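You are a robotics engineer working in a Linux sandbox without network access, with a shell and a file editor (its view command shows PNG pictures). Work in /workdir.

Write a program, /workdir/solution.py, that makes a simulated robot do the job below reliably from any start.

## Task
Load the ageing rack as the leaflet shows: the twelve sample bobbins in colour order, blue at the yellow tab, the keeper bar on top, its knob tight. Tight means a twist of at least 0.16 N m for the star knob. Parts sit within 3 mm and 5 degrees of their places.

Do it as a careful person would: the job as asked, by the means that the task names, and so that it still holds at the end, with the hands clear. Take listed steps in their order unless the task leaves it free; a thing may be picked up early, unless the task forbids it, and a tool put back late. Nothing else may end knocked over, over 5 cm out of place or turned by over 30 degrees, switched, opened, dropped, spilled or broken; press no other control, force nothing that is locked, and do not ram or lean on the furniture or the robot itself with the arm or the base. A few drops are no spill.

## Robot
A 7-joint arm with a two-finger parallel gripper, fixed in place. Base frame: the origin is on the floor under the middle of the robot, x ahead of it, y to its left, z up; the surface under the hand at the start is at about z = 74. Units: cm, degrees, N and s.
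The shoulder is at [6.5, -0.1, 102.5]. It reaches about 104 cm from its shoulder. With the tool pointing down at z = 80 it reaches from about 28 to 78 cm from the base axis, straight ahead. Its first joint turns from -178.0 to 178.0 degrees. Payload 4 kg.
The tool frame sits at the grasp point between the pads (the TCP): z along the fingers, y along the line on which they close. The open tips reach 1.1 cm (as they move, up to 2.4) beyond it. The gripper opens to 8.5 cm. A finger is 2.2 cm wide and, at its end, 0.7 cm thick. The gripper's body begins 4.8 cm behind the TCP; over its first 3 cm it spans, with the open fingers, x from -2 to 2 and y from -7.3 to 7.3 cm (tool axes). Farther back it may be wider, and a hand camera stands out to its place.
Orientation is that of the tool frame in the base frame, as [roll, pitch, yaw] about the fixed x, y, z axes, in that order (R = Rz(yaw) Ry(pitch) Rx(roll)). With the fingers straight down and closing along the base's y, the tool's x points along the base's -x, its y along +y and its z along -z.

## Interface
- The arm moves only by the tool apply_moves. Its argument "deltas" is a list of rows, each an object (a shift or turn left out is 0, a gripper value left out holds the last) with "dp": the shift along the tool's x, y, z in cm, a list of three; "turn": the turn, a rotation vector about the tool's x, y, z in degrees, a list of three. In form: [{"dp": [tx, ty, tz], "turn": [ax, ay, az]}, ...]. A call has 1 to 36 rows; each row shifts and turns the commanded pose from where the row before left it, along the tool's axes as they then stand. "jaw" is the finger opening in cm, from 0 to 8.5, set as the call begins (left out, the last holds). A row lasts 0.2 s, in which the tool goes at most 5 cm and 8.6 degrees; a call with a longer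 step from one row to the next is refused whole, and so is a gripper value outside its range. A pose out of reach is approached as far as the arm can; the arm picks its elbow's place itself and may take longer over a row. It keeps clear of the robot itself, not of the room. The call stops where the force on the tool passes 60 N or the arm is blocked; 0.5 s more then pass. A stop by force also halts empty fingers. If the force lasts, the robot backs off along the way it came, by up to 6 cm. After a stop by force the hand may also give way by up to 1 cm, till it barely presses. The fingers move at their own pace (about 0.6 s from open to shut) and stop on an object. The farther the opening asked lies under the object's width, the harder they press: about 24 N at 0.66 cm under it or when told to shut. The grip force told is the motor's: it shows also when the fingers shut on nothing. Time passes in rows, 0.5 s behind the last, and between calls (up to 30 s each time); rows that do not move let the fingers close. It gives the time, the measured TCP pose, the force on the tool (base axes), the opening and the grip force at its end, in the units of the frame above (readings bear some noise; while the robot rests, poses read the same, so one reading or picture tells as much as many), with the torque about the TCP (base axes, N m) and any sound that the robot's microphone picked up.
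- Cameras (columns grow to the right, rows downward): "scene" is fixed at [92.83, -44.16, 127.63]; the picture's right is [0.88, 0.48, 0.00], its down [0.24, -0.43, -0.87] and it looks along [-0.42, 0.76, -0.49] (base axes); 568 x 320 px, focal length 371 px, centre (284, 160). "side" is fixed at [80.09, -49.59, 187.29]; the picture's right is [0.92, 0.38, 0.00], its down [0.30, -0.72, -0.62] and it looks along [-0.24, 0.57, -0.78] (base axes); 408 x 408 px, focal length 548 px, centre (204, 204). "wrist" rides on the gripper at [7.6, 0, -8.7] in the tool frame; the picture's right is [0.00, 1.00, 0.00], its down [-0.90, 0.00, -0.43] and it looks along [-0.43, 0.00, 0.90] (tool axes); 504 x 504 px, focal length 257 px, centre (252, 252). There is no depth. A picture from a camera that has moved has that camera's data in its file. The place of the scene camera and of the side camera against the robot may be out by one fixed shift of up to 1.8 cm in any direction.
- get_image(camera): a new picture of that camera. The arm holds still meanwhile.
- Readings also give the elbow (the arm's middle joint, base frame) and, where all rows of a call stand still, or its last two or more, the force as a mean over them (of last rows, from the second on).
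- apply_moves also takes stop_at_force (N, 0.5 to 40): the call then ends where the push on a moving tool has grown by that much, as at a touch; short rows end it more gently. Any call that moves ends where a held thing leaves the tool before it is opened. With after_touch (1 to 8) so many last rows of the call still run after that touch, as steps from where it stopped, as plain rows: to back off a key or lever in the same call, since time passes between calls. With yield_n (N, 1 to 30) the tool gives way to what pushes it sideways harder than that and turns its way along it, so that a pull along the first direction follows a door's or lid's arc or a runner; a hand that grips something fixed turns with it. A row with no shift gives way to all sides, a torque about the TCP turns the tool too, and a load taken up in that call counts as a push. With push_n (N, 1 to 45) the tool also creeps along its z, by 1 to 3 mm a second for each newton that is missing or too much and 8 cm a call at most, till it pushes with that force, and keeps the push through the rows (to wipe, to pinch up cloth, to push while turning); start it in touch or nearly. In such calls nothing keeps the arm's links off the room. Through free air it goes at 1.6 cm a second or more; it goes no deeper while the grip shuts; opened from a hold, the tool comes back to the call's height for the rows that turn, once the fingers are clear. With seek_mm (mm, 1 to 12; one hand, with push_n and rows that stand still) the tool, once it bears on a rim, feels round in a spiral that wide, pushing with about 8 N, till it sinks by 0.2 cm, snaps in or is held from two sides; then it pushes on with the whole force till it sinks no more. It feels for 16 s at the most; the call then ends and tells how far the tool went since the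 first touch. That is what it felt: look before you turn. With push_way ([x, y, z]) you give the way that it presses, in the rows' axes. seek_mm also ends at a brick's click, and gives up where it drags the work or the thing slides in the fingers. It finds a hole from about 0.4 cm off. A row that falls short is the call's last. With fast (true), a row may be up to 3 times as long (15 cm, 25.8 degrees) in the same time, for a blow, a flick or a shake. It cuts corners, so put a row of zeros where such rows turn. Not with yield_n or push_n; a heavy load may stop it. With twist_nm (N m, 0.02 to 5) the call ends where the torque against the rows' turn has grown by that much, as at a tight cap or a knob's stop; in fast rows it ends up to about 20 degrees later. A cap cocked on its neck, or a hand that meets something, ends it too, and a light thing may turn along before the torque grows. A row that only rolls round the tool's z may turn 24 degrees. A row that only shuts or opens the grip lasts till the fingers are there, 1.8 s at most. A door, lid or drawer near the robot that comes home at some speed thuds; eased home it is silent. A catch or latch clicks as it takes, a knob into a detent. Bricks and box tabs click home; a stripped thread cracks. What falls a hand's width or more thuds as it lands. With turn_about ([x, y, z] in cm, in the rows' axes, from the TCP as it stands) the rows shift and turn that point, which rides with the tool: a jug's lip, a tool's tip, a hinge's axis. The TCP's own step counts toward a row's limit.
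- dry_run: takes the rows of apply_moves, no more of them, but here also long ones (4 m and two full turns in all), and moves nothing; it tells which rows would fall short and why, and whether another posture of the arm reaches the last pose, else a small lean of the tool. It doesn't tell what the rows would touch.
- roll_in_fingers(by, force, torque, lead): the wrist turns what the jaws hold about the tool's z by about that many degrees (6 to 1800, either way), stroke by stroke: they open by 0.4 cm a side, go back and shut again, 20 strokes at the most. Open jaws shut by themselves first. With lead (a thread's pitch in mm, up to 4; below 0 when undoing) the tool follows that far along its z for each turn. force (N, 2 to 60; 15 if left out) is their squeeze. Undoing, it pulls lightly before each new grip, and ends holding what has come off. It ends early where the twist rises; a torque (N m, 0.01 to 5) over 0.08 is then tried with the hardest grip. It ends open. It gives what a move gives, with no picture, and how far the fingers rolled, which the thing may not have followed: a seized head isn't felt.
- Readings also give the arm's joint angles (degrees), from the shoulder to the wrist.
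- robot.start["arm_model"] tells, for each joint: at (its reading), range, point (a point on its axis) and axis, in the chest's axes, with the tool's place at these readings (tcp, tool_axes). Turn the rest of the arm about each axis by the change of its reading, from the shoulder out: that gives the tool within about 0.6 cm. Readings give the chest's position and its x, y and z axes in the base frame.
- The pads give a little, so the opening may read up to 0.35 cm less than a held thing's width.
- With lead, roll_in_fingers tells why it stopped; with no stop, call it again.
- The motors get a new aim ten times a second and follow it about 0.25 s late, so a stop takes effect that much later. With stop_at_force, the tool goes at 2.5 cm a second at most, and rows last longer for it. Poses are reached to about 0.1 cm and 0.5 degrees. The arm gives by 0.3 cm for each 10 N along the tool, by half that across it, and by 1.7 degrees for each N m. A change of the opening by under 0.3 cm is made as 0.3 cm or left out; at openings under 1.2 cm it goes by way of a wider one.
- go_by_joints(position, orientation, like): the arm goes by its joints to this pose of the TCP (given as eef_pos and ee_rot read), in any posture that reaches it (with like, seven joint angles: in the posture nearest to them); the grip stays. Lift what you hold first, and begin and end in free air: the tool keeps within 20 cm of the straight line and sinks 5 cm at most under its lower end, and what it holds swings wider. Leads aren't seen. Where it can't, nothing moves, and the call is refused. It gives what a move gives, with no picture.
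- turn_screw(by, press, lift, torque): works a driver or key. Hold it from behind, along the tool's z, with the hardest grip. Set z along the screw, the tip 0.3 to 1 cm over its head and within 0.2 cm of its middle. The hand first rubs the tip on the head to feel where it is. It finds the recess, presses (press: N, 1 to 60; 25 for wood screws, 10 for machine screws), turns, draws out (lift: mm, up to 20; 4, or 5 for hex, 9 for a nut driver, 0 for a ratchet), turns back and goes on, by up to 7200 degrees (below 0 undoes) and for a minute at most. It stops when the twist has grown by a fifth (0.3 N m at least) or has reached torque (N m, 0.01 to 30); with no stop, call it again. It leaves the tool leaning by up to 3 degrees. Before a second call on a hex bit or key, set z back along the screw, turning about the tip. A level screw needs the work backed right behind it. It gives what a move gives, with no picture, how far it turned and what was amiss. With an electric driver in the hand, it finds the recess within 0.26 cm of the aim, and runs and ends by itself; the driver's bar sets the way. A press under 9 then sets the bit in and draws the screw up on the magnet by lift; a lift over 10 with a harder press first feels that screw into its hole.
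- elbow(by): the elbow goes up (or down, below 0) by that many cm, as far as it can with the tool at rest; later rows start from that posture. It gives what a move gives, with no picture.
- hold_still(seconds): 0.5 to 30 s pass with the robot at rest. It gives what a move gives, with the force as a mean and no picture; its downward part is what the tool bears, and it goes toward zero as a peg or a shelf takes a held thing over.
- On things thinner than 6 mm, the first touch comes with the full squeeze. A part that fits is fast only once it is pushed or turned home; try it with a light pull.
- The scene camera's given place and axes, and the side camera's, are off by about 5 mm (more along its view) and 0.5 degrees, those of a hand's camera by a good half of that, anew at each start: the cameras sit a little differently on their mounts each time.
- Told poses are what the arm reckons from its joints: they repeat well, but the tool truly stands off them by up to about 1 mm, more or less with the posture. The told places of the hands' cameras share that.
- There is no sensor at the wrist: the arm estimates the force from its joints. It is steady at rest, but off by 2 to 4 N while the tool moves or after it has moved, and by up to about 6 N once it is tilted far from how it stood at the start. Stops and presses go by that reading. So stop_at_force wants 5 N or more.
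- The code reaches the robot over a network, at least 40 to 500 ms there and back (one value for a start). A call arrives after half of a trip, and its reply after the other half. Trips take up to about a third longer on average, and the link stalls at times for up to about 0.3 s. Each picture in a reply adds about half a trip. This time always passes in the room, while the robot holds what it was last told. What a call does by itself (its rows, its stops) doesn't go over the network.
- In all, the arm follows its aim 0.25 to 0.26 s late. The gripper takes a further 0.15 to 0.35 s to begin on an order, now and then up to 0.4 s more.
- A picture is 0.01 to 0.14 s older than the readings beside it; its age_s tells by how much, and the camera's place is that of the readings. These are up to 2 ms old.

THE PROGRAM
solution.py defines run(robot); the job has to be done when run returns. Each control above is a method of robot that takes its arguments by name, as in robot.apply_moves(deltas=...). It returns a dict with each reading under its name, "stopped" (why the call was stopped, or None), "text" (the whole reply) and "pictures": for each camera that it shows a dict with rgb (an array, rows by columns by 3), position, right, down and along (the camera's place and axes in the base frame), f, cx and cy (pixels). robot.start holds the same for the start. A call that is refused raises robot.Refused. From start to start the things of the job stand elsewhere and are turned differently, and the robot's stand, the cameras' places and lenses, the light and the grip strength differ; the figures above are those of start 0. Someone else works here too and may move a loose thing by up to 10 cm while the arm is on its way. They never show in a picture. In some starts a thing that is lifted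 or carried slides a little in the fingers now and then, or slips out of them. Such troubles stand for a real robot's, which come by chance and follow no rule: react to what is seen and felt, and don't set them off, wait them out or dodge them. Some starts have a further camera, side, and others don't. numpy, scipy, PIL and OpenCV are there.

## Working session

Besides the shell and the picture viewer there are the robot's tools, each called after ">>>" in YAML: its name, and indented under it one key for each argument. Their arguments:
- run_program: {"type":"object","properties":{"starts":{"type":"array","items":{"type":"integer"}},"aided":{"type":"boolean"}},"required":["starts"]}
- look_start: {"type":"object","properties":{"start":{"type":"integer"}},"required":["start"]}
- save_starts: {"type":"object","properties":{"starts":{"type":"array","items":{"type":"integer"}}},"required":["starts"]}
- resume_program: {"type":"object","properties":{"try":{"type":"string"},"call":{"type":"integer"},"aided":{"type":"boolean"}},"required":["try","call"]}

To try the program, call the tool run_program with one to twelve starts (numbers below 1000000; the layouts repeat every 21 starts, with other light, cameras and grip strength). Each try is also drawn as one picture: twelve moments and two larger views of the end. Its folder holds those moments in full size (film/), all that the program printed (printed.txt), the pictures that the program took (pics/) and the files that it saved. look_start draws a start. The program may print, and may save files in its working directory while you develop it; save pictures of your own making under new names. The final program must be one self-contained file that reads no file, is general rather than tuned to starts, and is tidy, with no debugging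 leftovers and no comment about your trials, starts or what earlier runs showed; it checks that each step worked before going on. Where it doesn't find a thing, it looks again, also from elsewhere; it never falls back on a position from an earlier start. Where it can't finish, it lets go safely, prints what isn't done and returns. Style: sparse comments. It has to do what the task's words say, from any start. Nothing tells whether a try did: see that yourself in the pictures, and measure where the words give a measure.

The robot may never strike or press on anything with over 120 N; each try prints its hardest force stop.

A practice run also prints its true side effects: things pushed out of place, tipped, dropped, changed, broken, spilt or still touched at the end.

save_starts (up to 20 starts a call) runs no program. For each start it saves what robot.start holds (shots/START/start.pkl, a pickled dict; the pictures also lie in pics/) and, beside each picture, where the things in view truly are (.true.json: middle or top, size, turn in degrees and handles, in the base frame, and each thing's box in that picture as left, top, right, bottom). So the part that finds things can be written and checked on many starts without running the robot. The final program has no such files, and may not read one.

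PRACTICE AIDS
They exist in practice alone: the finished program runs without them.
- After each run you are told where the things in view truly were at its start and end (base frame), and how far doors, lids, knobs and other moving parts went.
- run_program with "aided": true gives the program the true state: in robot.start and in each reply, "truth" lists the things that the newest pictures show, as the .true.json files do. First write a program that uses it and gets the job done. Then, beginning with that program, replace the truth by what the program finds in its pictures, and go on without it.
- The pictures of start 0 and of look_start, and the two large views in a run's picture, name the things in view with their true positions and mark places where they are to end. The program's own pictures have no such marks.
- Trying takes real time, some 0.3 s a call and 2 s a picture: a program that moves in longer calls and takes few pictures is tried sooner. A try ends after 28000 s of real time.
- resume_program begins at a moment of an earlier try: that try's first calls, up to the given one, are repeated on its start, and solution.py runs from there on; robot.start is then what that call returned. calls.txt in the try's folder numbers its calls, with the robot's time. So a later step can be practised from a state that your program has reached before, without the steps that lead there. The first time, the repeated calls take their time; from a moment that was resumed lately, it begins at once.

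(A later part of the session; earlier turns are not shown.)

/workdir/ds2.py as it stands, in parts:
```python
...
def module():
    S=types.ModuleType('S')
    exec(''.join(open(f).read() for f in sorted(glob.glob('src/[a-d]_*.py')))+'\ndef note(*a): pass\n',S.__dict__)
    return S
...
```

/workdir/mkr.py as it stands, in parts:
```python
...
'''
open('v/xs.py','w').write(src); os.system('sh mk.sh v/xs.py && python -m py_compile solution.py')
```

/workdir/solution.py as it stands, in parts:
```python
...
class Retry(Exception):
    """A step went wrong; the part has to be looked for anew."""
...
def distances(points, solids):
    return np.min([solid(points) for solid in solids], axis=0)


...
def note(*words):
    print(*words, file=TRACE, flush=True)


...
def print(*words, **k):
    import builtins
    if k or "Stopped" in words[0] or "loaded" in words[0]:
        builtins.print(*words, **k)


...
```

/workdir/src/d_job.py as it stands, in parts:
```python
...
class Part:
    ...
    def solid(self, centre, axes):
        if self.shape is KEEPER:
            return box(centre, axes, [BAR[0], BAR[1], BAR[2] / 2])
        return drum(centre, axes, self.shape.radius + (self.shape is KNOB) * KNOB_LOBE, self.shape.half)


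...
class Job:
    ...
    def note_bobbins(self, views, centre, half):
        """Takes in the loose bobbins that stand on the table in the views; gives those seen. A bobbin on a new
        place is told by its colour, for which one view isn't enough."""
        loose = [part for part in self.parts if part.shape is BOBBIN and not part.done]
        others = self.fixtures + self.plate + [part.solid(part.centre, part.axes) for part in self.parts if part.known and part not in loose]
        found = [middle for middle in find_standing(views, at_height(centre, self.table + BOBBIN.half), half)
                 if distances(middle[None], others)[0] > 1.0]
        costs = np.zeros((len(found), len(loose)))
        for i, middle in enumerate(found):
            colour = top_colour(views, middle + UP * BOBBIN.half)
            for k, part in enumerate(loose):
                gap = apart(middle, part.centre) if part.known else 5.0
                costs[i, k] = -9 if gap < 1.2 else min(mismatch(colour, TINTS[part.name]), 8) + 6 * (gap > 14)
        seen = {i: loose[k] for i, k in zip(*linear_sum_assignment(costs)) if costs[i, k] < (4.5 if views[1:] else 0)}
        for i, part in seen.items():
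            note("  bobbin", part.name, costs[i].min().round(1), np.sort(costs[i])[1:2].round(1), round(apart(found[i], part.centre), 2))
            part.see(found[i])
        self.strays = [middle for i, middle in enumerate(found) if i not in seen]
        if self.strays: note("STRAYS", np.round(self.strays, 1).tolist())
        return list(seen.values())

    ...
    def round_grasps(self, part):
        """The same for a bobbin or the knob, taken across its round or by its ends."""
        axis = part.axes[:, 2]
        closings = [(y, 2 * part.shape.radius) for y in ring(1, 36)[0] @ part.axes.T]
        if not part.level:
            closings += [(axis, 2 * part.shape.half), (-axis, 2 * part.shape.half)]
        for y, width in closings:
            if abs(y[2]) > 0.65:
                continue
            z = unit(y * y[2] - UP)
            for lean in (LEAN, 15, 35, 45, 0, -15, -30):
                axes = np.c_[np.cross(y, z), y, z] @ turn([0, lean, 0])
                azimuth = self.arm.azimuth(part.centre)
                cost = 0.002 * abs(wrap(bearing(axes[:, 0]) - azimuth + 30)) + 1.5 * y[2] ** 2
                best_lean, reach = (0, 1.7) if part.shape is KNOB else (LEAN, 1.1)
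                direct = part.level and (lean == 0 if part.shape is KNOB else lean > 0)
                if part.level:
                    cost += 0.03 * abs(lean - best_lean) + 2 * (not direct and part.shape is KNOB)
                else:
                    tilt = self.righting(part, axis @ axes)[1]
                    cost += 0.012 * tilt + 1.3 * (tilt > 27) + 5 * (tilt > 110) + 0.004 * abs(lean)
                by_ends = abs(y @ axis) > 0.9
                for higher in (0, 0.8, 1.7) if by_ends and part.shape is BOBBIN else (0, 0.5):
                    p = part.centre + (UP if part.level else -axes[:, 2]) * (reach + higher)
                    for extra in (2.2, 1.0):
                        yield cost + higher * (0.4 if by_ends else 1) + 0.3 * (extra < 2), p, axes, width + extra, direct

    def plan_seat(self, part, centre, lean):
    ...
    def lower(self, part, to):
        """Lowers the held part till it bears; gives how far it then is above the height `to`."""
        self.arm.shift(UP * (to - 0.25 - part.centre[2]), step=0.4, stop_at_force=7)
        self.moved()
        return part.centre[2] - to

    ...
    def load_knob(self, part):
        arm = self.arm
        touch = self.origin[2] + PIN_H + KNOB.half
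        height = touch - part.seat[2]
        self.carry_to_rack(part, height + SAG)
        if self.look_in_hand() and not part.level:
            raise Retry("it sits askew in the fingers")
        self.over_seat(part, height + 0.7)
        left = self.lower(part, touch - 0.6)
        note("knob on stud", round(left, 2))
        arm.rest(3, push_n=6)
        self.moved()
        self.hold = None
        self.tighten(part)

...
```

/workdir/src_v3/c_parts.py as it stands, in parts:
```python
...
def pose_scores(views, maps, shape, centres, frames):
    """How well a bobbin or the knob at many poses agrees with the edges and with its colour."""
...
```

```bash
cd /workdir && cat src/c_parts.py
```

```text
# ---------------------------------------------------------------- colours

# Linear RGB on a scale where the table has TABLE_TINT.
TABLE_TINT = np.array([1.0, 0.88, 0.70])
TINTS = {name: np.array(tint) for name, tint in {
    "blue": (0.0, 0.23, 0.95), "orange": (1.35, 0.29, 0.0), "green": (0.0, 0.57, 0.06), "brown": (0.31, 0.10, 0.01),
    "grey": (0.31, 0.35, 0.39), "white": (1.5, 1.5, 1.5), "red": (1.13, 0.04, 0.0), "black": (0.02, 0.02, 0.02),
    "yellow": (1.65, 1.03, 0.0), "purple": (0.24, 0.12, 0.72), "pink": (1.3, 0.45, 0.68), "teal": (0.07, 0.83, 0.81),
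    "knob": (0.03, 0.03, 0.03)}.items()}


def balanced(view, table):
    """The picture in linear RGB, balanced on points of the table."""
    linear = view.rgb ** 2.2
    shown = table[view.sees(table)]
    level = np.median(sample(linear, view.project(shown)) if len(shown) > 20 else linear[view.free > 0], axis=0)
    return (linear * TABLE_TINT / level).astype(np.float32)


def mismatch(colours, tint, shade=0.65):
    """How far colours lie from a tint that may be shaded or washed out by gloss, in standard deviations."""
    own = tint - tint.mean()
    if np.ptp(tint) > 0.2:
        gain = colours @ own / (own @ own)
    else:
        gain = colours.mean(-1) / tint.mean()
    rest = colours - np.clip(gain, shade, 1.5)[..., None] * tint
    gloss = np.clip(rest.mean(-1), 0, np.clip(2 * gain - 0.5, 0.04, 1.0))
    error = np.linalg.norm(rest - gloss[..., None], axis=-1) / (0.012 + 0.06 * colours.max(-1))
    return np.hypot(error, gloss / (0.15 + 0.7 * np.ptp(tint)))


def likeness(colours, name):
    """Per pixel, how likely it shows the named part rather than the table."""
    own = np.exp(-0.25 * mismatch(colours, TINTS[name], 0.12) ** 2)
    shade = np.clip(colours.mean(-1) / TABLE_TINT.mean(), 0.12, 1.4)[..., None]
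    table = np.linalg.norm(colours - shade * TABLE_TINT, axis=-1) / (0.004 + 0.04 * colours.max(-1))
    return (own * (1 - np.exp(-0.25 * table ** 2))).astype(np.float32)


def top_colour(views, top, radii=(1.2, 1.5)):
    """The colour round a point on a level face, in the view with the least gloss."""
    points = top + joined(*[ring(radius, 24) for radius in radii])[0]
    colours = [np.median(sample(view.tints, view.project(points[shown])), axis=0)
               for view in views for shown in [view.sees(points)] if shown.mean() > 0.6]
    return min(colours, key=min, default=TABLE_TINT)


def has_hole(views, top):
    """Whether a level face has a dark hole at a point."""
    ratios = [top_colour([view], top, (0.05, 0.15)).sum() / top_colour([view], top, (0.7, 0.9)).sum()
              for view in views if view.sees(top[None])[0]]
    return bool(ratios) and np.median(ratios) < 0.5


# ---------------------------------------------------------------- parts

def find_standing(views, centre, half):
    """The middles of the bobbins that stand upright with their middle at the height of `centre`."""
    found = []
    for _, top, _ in Plan(views, centre + UP * BOBBIN.half, half).search(BOBBIN.top, [0], 0.42, 3.4)[:20]:
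        middle, _, support = fit_part(views, BOBBIN, top - UP * BOBBIN.half, np.eye(3), LEVEL)
        if support > 0.55:
            found.append(middle)
    return found


def find_level(views, shape, centre, half, yaws, cell=0.16):
    """Poses (score, middle, axes) of the knob or the bar that lies level with its middle at the height of `centre`."""
    found = []
    for score, top, yaw in Plan(views, centre + UP * shape.half, half, cell).search(shape.top, yaws, 0.3, 3)[:16]:
        middle, axes, support = fit_part(views, shape, top - UP * shape.half, yawed(yaw), LEVEL_TURN)
        found.append((score * support, middle, axes))
    return sorted(found, key=lambda item: -item[0])


def edge_match(view, field, points, tangents):
    """For each point of an outline, how well the picture's edges run along it, 1 at best."""
    pixels = view.project(points)
    dx, dy = np.moveaxis(unit(view.project(points + 0.05 * tangents) - pixels), -1, 0)
    found = sample(field, pixels)
    return (dy * dy - dx * dx) * found[..., 0] - 2 * dx * dy * found[..., 1]


def bobbin_match(view, field, centres, frames):
    """For bobbins at many poses: how well their edges show in a view, and their outlines from the middle."""
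    angle = (np.arange(24) + 0.5) * np.pi / 12
    cos, sin, front = np.cos(angle)[:, None], np.sin(angle)[:, None], np.cos(angle) > 0
    ray, middle = unit(view.position - centres), centres[:, None]
    facing = (frames[..., 2] * ray).sum(1)
    near = (frames[..., 2] * np.where(facing < 0, -1, 1)[:, None])[:, None]
    side = unit(np.cross(near, ray[:, None] + 1e-6))
    out = cos * np.cross(side, near) + sin * side
    along, rim, end = np.cross(near, out), out * BOBBIN_R, near * (BOBBIN.half - 0.1)
    flanks = np.concatenate([side * way * WINDING_R + end * t for way in (-1, 1) for t in (-0.5, -0.1, 0.3)], 1)
    groups = ((rim + end, along, 1.0), (rim[:, front] - end, along[:, front], 0.7),
              (out[:, ::2] * BORE_R + end, along[:, ::2], np.clip(1.5 * abs(facing) - 0.3, 0, 0.7)),
              (flanks[:, :3], near, np.clip(1.3 - 1.5 * abs(facing), 0, 0.6)),
              (flanks[:, 3:], near, np.clip(1.3 - 1.5 * abs(facing), 0, 0.6)))
    edges = sum(weight * edge_match(view, field, middle + points, tangents).mean(1)
                for points, tangents, weight in groups) / sum(weight for _, _, weight in groups)
    return edges, np.concatenate([rim[:, ~front] + end, rim[:, front] - end, flanks], 1)


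def knob_match(view, field, centres, frames):
    """The same for the knob, of which only the outline and the hole show well."""
    ray, middle, placed = unit(view.position - centres)[:, None], centres[:, None], frames.transpose(0, 2, 1)
    side = unit(np.cross(ray, view.axes[:, 1]))
    ways = ring(1, 20)[0] @ np.concatenate([side, np.cross(ray, side), ray], 1)
    points = KNOB.points[::2] @ placed
    corners = np.take_along_axis(points, (ways @ points.transpose(0, 2, 1)).argmax(2)[..., None], 1)
    outline = (corners + np.roll(corners, 1, 1)) / 2
    edges = edge_match(view, field, middle + outline, np.cross(ray, ways + np.roll(ways, 1, 1))).mean(1)
    rim, tangents = ring(THREAD_R, 10, -KNOB.half)
    hole = edge_match(view, field, middle + rim @ placed, tangents @ placed).mean(1)
    return edges + (hole - 0.2) * np.clip(-(ray[:, 0] * frames[..., 2]).sum(1) - 0.4, 0, 0.3), outline


def pose_scores(views, maps, shape, centres, frames):
    """How well a bobbin or the knob at many poses agrees with the edges and with its colour."""
    total, count = 0.0, 0.0
    for view, (like, field) in zip(views, maps):
        edges, outline = (knob_match if shape is KNOB else bobbin_match)(view, field, centres, frames)
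        core, inner, outer = (view.project(centres[:, None] + outline * k) for k in (0.45, 0.88, 1.15))
        colour = (0.4 * sample(like, core) + sample(like, inner) - sample(like, outer)).mean(1)
        weight = np.clip(sample(view.free, outer).mean(1) * 2 - 1, 0, 1)
        total, count = total + weight * (1.4 * edges + 0.7 * colour), count + weight
    return total / np.maximum(count + 0.2, 2.5)


def clues(view, name, bar):
    """Maps of a part's colour and of the edges, played down where the bar's outline (points) explains them."""
    cover = np.zeros(view.free.shape, np.float32)
    if len(bar):
        cv2.fillConvexPoly(cover, cv2.convexHull(np.int32(np.clip(view.project(bar), -9999, 9999))), 1)
    rim = cv2.morphologyEx(cover, cv2.MORPH_GRADIENT, disc(2))
    pale = np.ptp(TINTS[name]) < 0.2 < TINTS[name].mean()
    return (likeness(view.tints, name) * view.free * (1 - 0.5 * pale * cv2.dilate(cover, disc(1))).astype(np.float32),
            edge_field(view.lab, 0.8, 2.0) * (1 - 0.7 * rim[..., None]))


def find_fallen(views, shape, name, centre, half, solids, bar):
    """Likely poses (score, middle, axes) of a bobbin or the knob that lies anyhow."""
    cell, rng = 0.6, np.random.default_rng(0)
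    likes, fields = zip(*[clues(view, name, bar) for view in views])
    grid = patch(centre, np.eye(3), half, half, cell)[..., None, :] + UP * np.arange(1.0, 10, cell)[:, None]
    total, count = 0.0, 0.0
    for view, like in zip(views, likes):
        pixels = view.project(grid)
        total = total + np.sqrt(sample(cv2.GaussianBlur(like, (0, 0), 0.9 * view.scale(centre)), pixels))
        count = count + sample(view.free, pixels)
    share = total / np.maximum(count + 0.3, 2.3)
    seeds, share = grid[share > 0.3], share[share > 0.3]
    share = share * (distances(seeds, solids) > 0.6 * shape.half)
    if not share.any():
        return []
    count = int(np.clip(8 * np.count_nonzero(share), 12000, 90000))
    centres = seeds[rng.choice(len(seeds), count, p=share ** 2 / (share ** 2).sum())]
    tilts = rng.choice([0, 90, 90, 180], count) + rng.normal(size=count) * rng.choice([3, 30], count)
    spins = rng.uniform(0, 360, (2, count))
    frames = Rotation.from_euler("ZYZ", np.c_[spins[0], tilts, spins[1]], degrees=True).as_matrix()
    for blur, keep, spread in ((2.5, 600, 0.45), (2.0, 200, 0.3), (1.5, 60, 0.2), (0.9, 20, 0.1), (0.6, 8, 0.05)):
        maps = [[cv2.GaussianBlur(image, (0, 0), blur) for image in pair] for pair in zip(likes, fields)]
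        scores = np.concatenate([pose_scores(views, maps, shape, centres[k:k + 3000], frames[k:k + 3000])
                                 for k in range(0, len(centres), 3000)])
        order = np.argsort(np.where(distances(centres, solids) > 0.5 * shape.half, -scores, 9))
        axes = frames[..., 2] * (1 if shape is KNOB else np.sign(frames[:, 2:, 2]))
        kinds = np.rint(np.c_[centres, 2 * axes])[order]
        best = order[np.sort(np.unique(kinds, axis=0, return_index=True)[1])[:keep]]
        centres, frames, scores = centres[best], frames[best], scores[best]
        for _ in range(30):
            shifts, turns = rng.normal(size=(2, len(best), 3)) * spread * rng.random((2, len(best), 1))
            new_centres, new_frames = centres + shifts, turn(50 * turns) @ frames
            new_scores = pose_scores(views, maps, shape, new_centres, new_frames)
            better = (new_scores > scores) & (distances(new_centres, solids) > 0.5 * shape.half)
            centres[better], frames[better], scores[better] = new_centres[better], new_frames[better], new_scores[better]
    if shape is KNOB:
        return list(zip(scores, centres, frames))
    fits = [fit_part(views, shape, middle, tipped(axes[:, 2] * np.copysign(1, axes[2, 2])), LOOSE * 0.3)
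            for middle, axes in zip(centres, frames)]
    return [(score + support - 0.5, middle, axes) for score, (middle, axes, support) in zip(scores, fits)]


def find_fallen_bar(views, centre, half):
    """Likely poses (score, middle, axes) of the bar at any height, level or not."""
    found = []
    for height in np.arange(0.8, 8.1, 0.9):
        plan = Plan(views, centre + UP * height, half, 0.25)
        for _, top, yaw in plan.search(KEEPER.top, np.arange(0, 180, 2), 0.15, 2)[:3]:
            for tilt in ((0, 0, 0), (30, 0, 0), (-30, 0, 0), (0, 7, 0), (0, -7, 0)):
                middle, axes = top - UP * KEEPER.half, yawed(yaw) @ turn(tilt)
                for reach in (1.0, 0.4):
                    middle, axes, support = fit_part(views, KEEPER, middle, axes, LOOSE, reach)
                shown = max(view.sees(middle + KEEPER.points @ axes.T).mean() for view in views)
                found.append((1.6 * support ** 2 * min(shown + 0.2, 1), middle, axes))
    return found


def find_cards(views, origin, yaw):
    """The leaflet and the colour card behind the rack, each as (foot, yaw, half width, height)."""
    cards, sweeps, cell = [], [], 0.3
    for slant in np.arange(-7.5, 7.6, 2.5):
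        axes = yawed(yaw + slant) @ turn([90 - np.degrees(CARD_LEAN), 0, 0])
        for y in np.arange(8, 26, 0.4):
            foot = origin + yawed(yaw) @ [0, y, -PLATE[2]]
            plan = Plan(views, foot + axes[:, 1] * 6, (45, 6), cell, axes)
            sweeps.append((plan.agreement.mean(0), plan.points[0], yaw + slant))
    usual = np.median([columns for columns, _, _ in sweeps], axis=0)
    taken = np.zeros(len(usual), bool)
    for half, height in CARDS:
        span = int(2 * half / cell)
        means = np.array([ndimage.uniform_filter1d(np.where(taken, -0.1, columns - usual), span, mode="constant")
                          for columns, _, _ in sweeps])
        best, column = np.unravel_index(means.argmax(), means.shape)
        if means.max() > 0.08:
            cards.append((sweeps[best][1][column], sweeps[best][2], half + 1.0, height))
            taken[max(column - span // 2, 0):column + span // 2] = True
    return cards
```

```bash
cd /workdir && grep -h "knob on stud" runs/*/trace.txt | sort | uniq -c; grep -h "^knob [0-9]" runs/*/trace.txt | tail -14; grep -n "chosen" src/[a-d]*.py | cut -c1-150; awk 'length > 120 {print FILENAME": "FNR": "length}' src/[a-d]*.py; python -m pyflakes --version
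```

```text
      2 knob on stud 0.46
      1 knob on stud 0.49
      1 knob on stud 0.5
      1 knob on stud 0.51
      4 knob on stud 0.52
      1 knob on stud 0.53
      2 knob on stud 0.54
      3 knob on stud 0.55
      2 knob on stud 0.56
      1 knob on stud 0.57
      2 knob on stud 0.58
      1 knob on stud 0.59
      1 knob on stud 0.6
      1 knob on stud 0.62
      1 knob on stud 0.63
      2 knob on stud 0.64
      1 knob on stud 0.79
knob 2322.0 True [-0.01 -0.03 -0.01] 0.78 2.9
knob 2323.0 True [-0.04 -0.01 -0.02] 0.83 2.4
knob 2323.0 True [-0.08 -0.04 -0.06] 0.81 2.6
knob 2302.0 True [-0.02 -0.14 -0.02] 0.82 3.7
knob 2322.0 True [-0.03 -0.05 -0.01] 0.83 3.4
knob 2324.0 True [-0.03 -0.07 -0.  ] 0.88 2.2
knob 2322.0 True [-0.03  0.   -0.04] 0.81 2.5
knob 2322.0 True [-0.01 -0.03 -0.03] 0.83 1.9
knob 2322.0 True [-0.    0.01 -0.05] 0.78 2.9
knob 2322.0 True [-0.06  0.   -0.04] 0.82 3.0
knob 2322.0 True [-0.05 -0.02 -0.  ] 0.84 2.4
knob 2324.0 True [ 0.   -0.05 -0.02] 0.82 3.2
knob 2299.0 True [-0.07 -0.05  0.05] 0.81 1.9
knob 2322.0 True [-0.06  0.   -0.05] 0.84 2.5
src/d_job.py:132:                    best, least, chosen = (cost, *option[1:]), cost, (round(float(cost), 2), round(gap, 2))
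src/d_job.py:133:        self.chosen = best and (chosen, self.arm.stance(*best[1:3]).round())
src/d_job.py:166:                        best, least, chosen = stops, cost, (round(float(cost), 2), round(gap, 2), height, detour)
src/d_job.py:167:        note("travel", chosen)
src/d_job.py:481:        note("grasp", part.name, self.chosen, best and (round(best[1][2] - part.centre[2], 2), best[4:]), {k: round(float(v), 1) for 
src/d_job.py:606:        note("seat", self.chosen)
src/c_parts.py: 178: 121
src/d_job.py: 264: 129
src/d_job.py: 309: 141
src/d_job.py: 320: 137
src/d_job.py: 452: 121
src/d_job.py: 481: 157
src/d_job.py: 592: 184
python3.13: No module named pyflakes
```

```bash
cd /workdir && python - <<'E'
d=open('src/d_job.py').read()
d=d.replace('''        left = self.lower(part, touch - 0.6)
        note("knob on stud", round(left, 2))
''','''        if self.lower(part, touch - 0.6) < 0:
            raise Retry("it missed the stud")
''')
d=d.replace('''        others = self.fixtures + self.plate + [part.solid(part.centre, part.axes) for part in self.parts if part.known and part not in loose]
''','''        others = self.fixtures + self.plate + [part.solid(part.centre, part.axes) for part in self.parts
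                                               if part.known and part not in loose]
''')
d=d.replace('''                    for extra in (2.2, 1.0):
                        yield cost + higher * (0.4 if by_ends else 1) + 0.3 * (extra < 2), p, axes, width + extra, direct
''','''                    for extra, tight in ((2.2, 0), (1.0, 0.3)):
                        yield cost + higher * (0.4 if by_ends else 1) + tight, p, axes, width + extra, direct
''')
open('src/d_job.py','w').write(d)
c=open('src/c_parts.py').read()
c=c.replace('''            new_scores = pose_scores(views, maps, shape, new_centres, new_frames)
            better = (new_scores > scores) & (distances(new_centres, solids) > 0.5 * shape.half)
            centres[better], frames[better], scores[better] = new_centres[better], new_frames[better], new_scores[better]
''','''            new_scores = pose_scores(views, maps, shape, new_centres, new_frames)
            won = (new_scores > scores) & (distances(new_centres, solids) > 0.5 * shape.half)
            centres[won], frames[won], scores[won] = new_centres[won], new_frames[won], new_scores[won]
''')
open('src/c_parts.py','w').write(c)
b=open('src/b_view.py').read()
b=b.replace('slope_','slope')
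open('src/b_view.py','w').write(b)
E
cat > final.py <<'E'
"""Builds the final solution.py from src, without the tracing."""
import ast,glob,re
s=''.join(open(f).read() for f in sorted(glob.glob('src/[a-d]_*.py')))
s=s.replace("best, least, chosen = (cost, *option[1:]), cost, (round(float(cost), 2), round(gap, 2))","best, least = (cost, *option[1:]), cost")
s=s.replace("best, least, chosen = stops, cost, (round(float(cost), 2), round(gap, 2), height, detour)","best, least = stops, cost")
lines=s.split('\n'); kill=set()
for n in ast.walk(ast.parse(s)):
    if isinstance(n,ast.Expr) and isinstance(n.value,ast.Call) and getattr(n.value.func,'id','') in ('note','trace'):
        kill|=set(range(n.lineno,n.end_lineno+1))
s='\n'.join(l for i,l in enumerate(lines,1) if i not in kill and 'self.chosen' not in l)
s=re.sub(r'\n{4,}','\n\n\n',s).rstrip('\n')+'\n'
t=ast.parse(s)
open('solution.py','w').write(s)
# unused names
names=[n.id for n in ast.walk(t) if isinstance(n,ast.Name) and isinstance(n.ctx,ast.Load)]+[n.attr for n in ast.walk(t) if isinstance(n,ast.Attribute) and isinstance(n.ctx,ast.Load)]
for n in ast.walk(t):
    if isinstance(n,(ast.FunctionDef,ast.ClassDef)) and n.name not in names and not n.name.startswith('__'): print('unused def',n.name)
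    if isinstance(n,ast.Attribute) and isinstance(n.ctx,ast.Store) and n.attr not in names: print('unused attr',n.attr)
    if isinstance(n,ast.alias) and (n.asname or n.name) not in names: print('unused import',n.name)
    if isinstance(n,ast.FunctionDef):
        loads={m.id for m in ast.walk(n) if isinstance(m,ast.Name) and isinstance(m.ctx,ast.Load)}
        st={m.id for m in ast.walk(n) if isinstance(m,ast.Name) and isinstance(m.ctx,ast.Store)}|{a.arg for a in n.args.args}
        if st-loads-{'_','self'}: print('unused in',n.name,st-loads-{'_','self'})
for n in t.body:
    if isinstance(n,ast.Assign):
        for m in ast.walk(n):
            if isinstance(m,ast.Name) and isinstance(m.ctx,ast.Store) and m.id not in names: print('unused const',m.id)
print(s.count('\n'),'lines; long:',[i for i,l in enumerate(s.split('\n'),1) if len(l)>120], re.findall(r'.*(?:note\(|trace|open\(|truth|chosen).*',s))
E
python final.py; grep -n "#" solution.py
```

```text
1585 lines; long: [] ['            cost += 1.5 * sum(np.trace(axes.T @ other) > 2.85 for other in tried)']
15:# Sizes in cm. The rack's frame: origin on the plate under the stud, x away from the tab.
28:LEAN = 25.0  # at this lean of the tool the hand camera looks straight down
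29:SAG = 2.0  # room kept under a carried part in case it slides in the fingers
96:# ---------------------------------------------------------------- clearance
164:# ---------------------------------------------------------------- the arm
303:# ---------------------------------------------------------------- pictures
422:# ---------------------------------------------------------------- outlines
552:# ---------------------------------------------------------------- the rack
554:# Where the ink of each spindle's number has its centre, on the plate.
629:# ---------------------------------------------------------------- colours
631:# Linear RGB on a scale where the table has TABLE_TINT.
684:# ---------------------------------------------------------------- parts
849:# ---------------------------------------------------------------- the job
851:# The headings against the rack in which a part may be seated, as (cost, heading).
856:# Scores in the search for a lost part: below the first it isn't there, from the second on it is.
928:    # ------------------------------------------------------------ the room
963:    # ------------------------------------------------------------ moving
1059:    # ------------------------------------------------------------ finding
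1239:    # ------------------------------------------------------------ taking and leaving
1432:    # ------------------------------------------------------------ fitting
```

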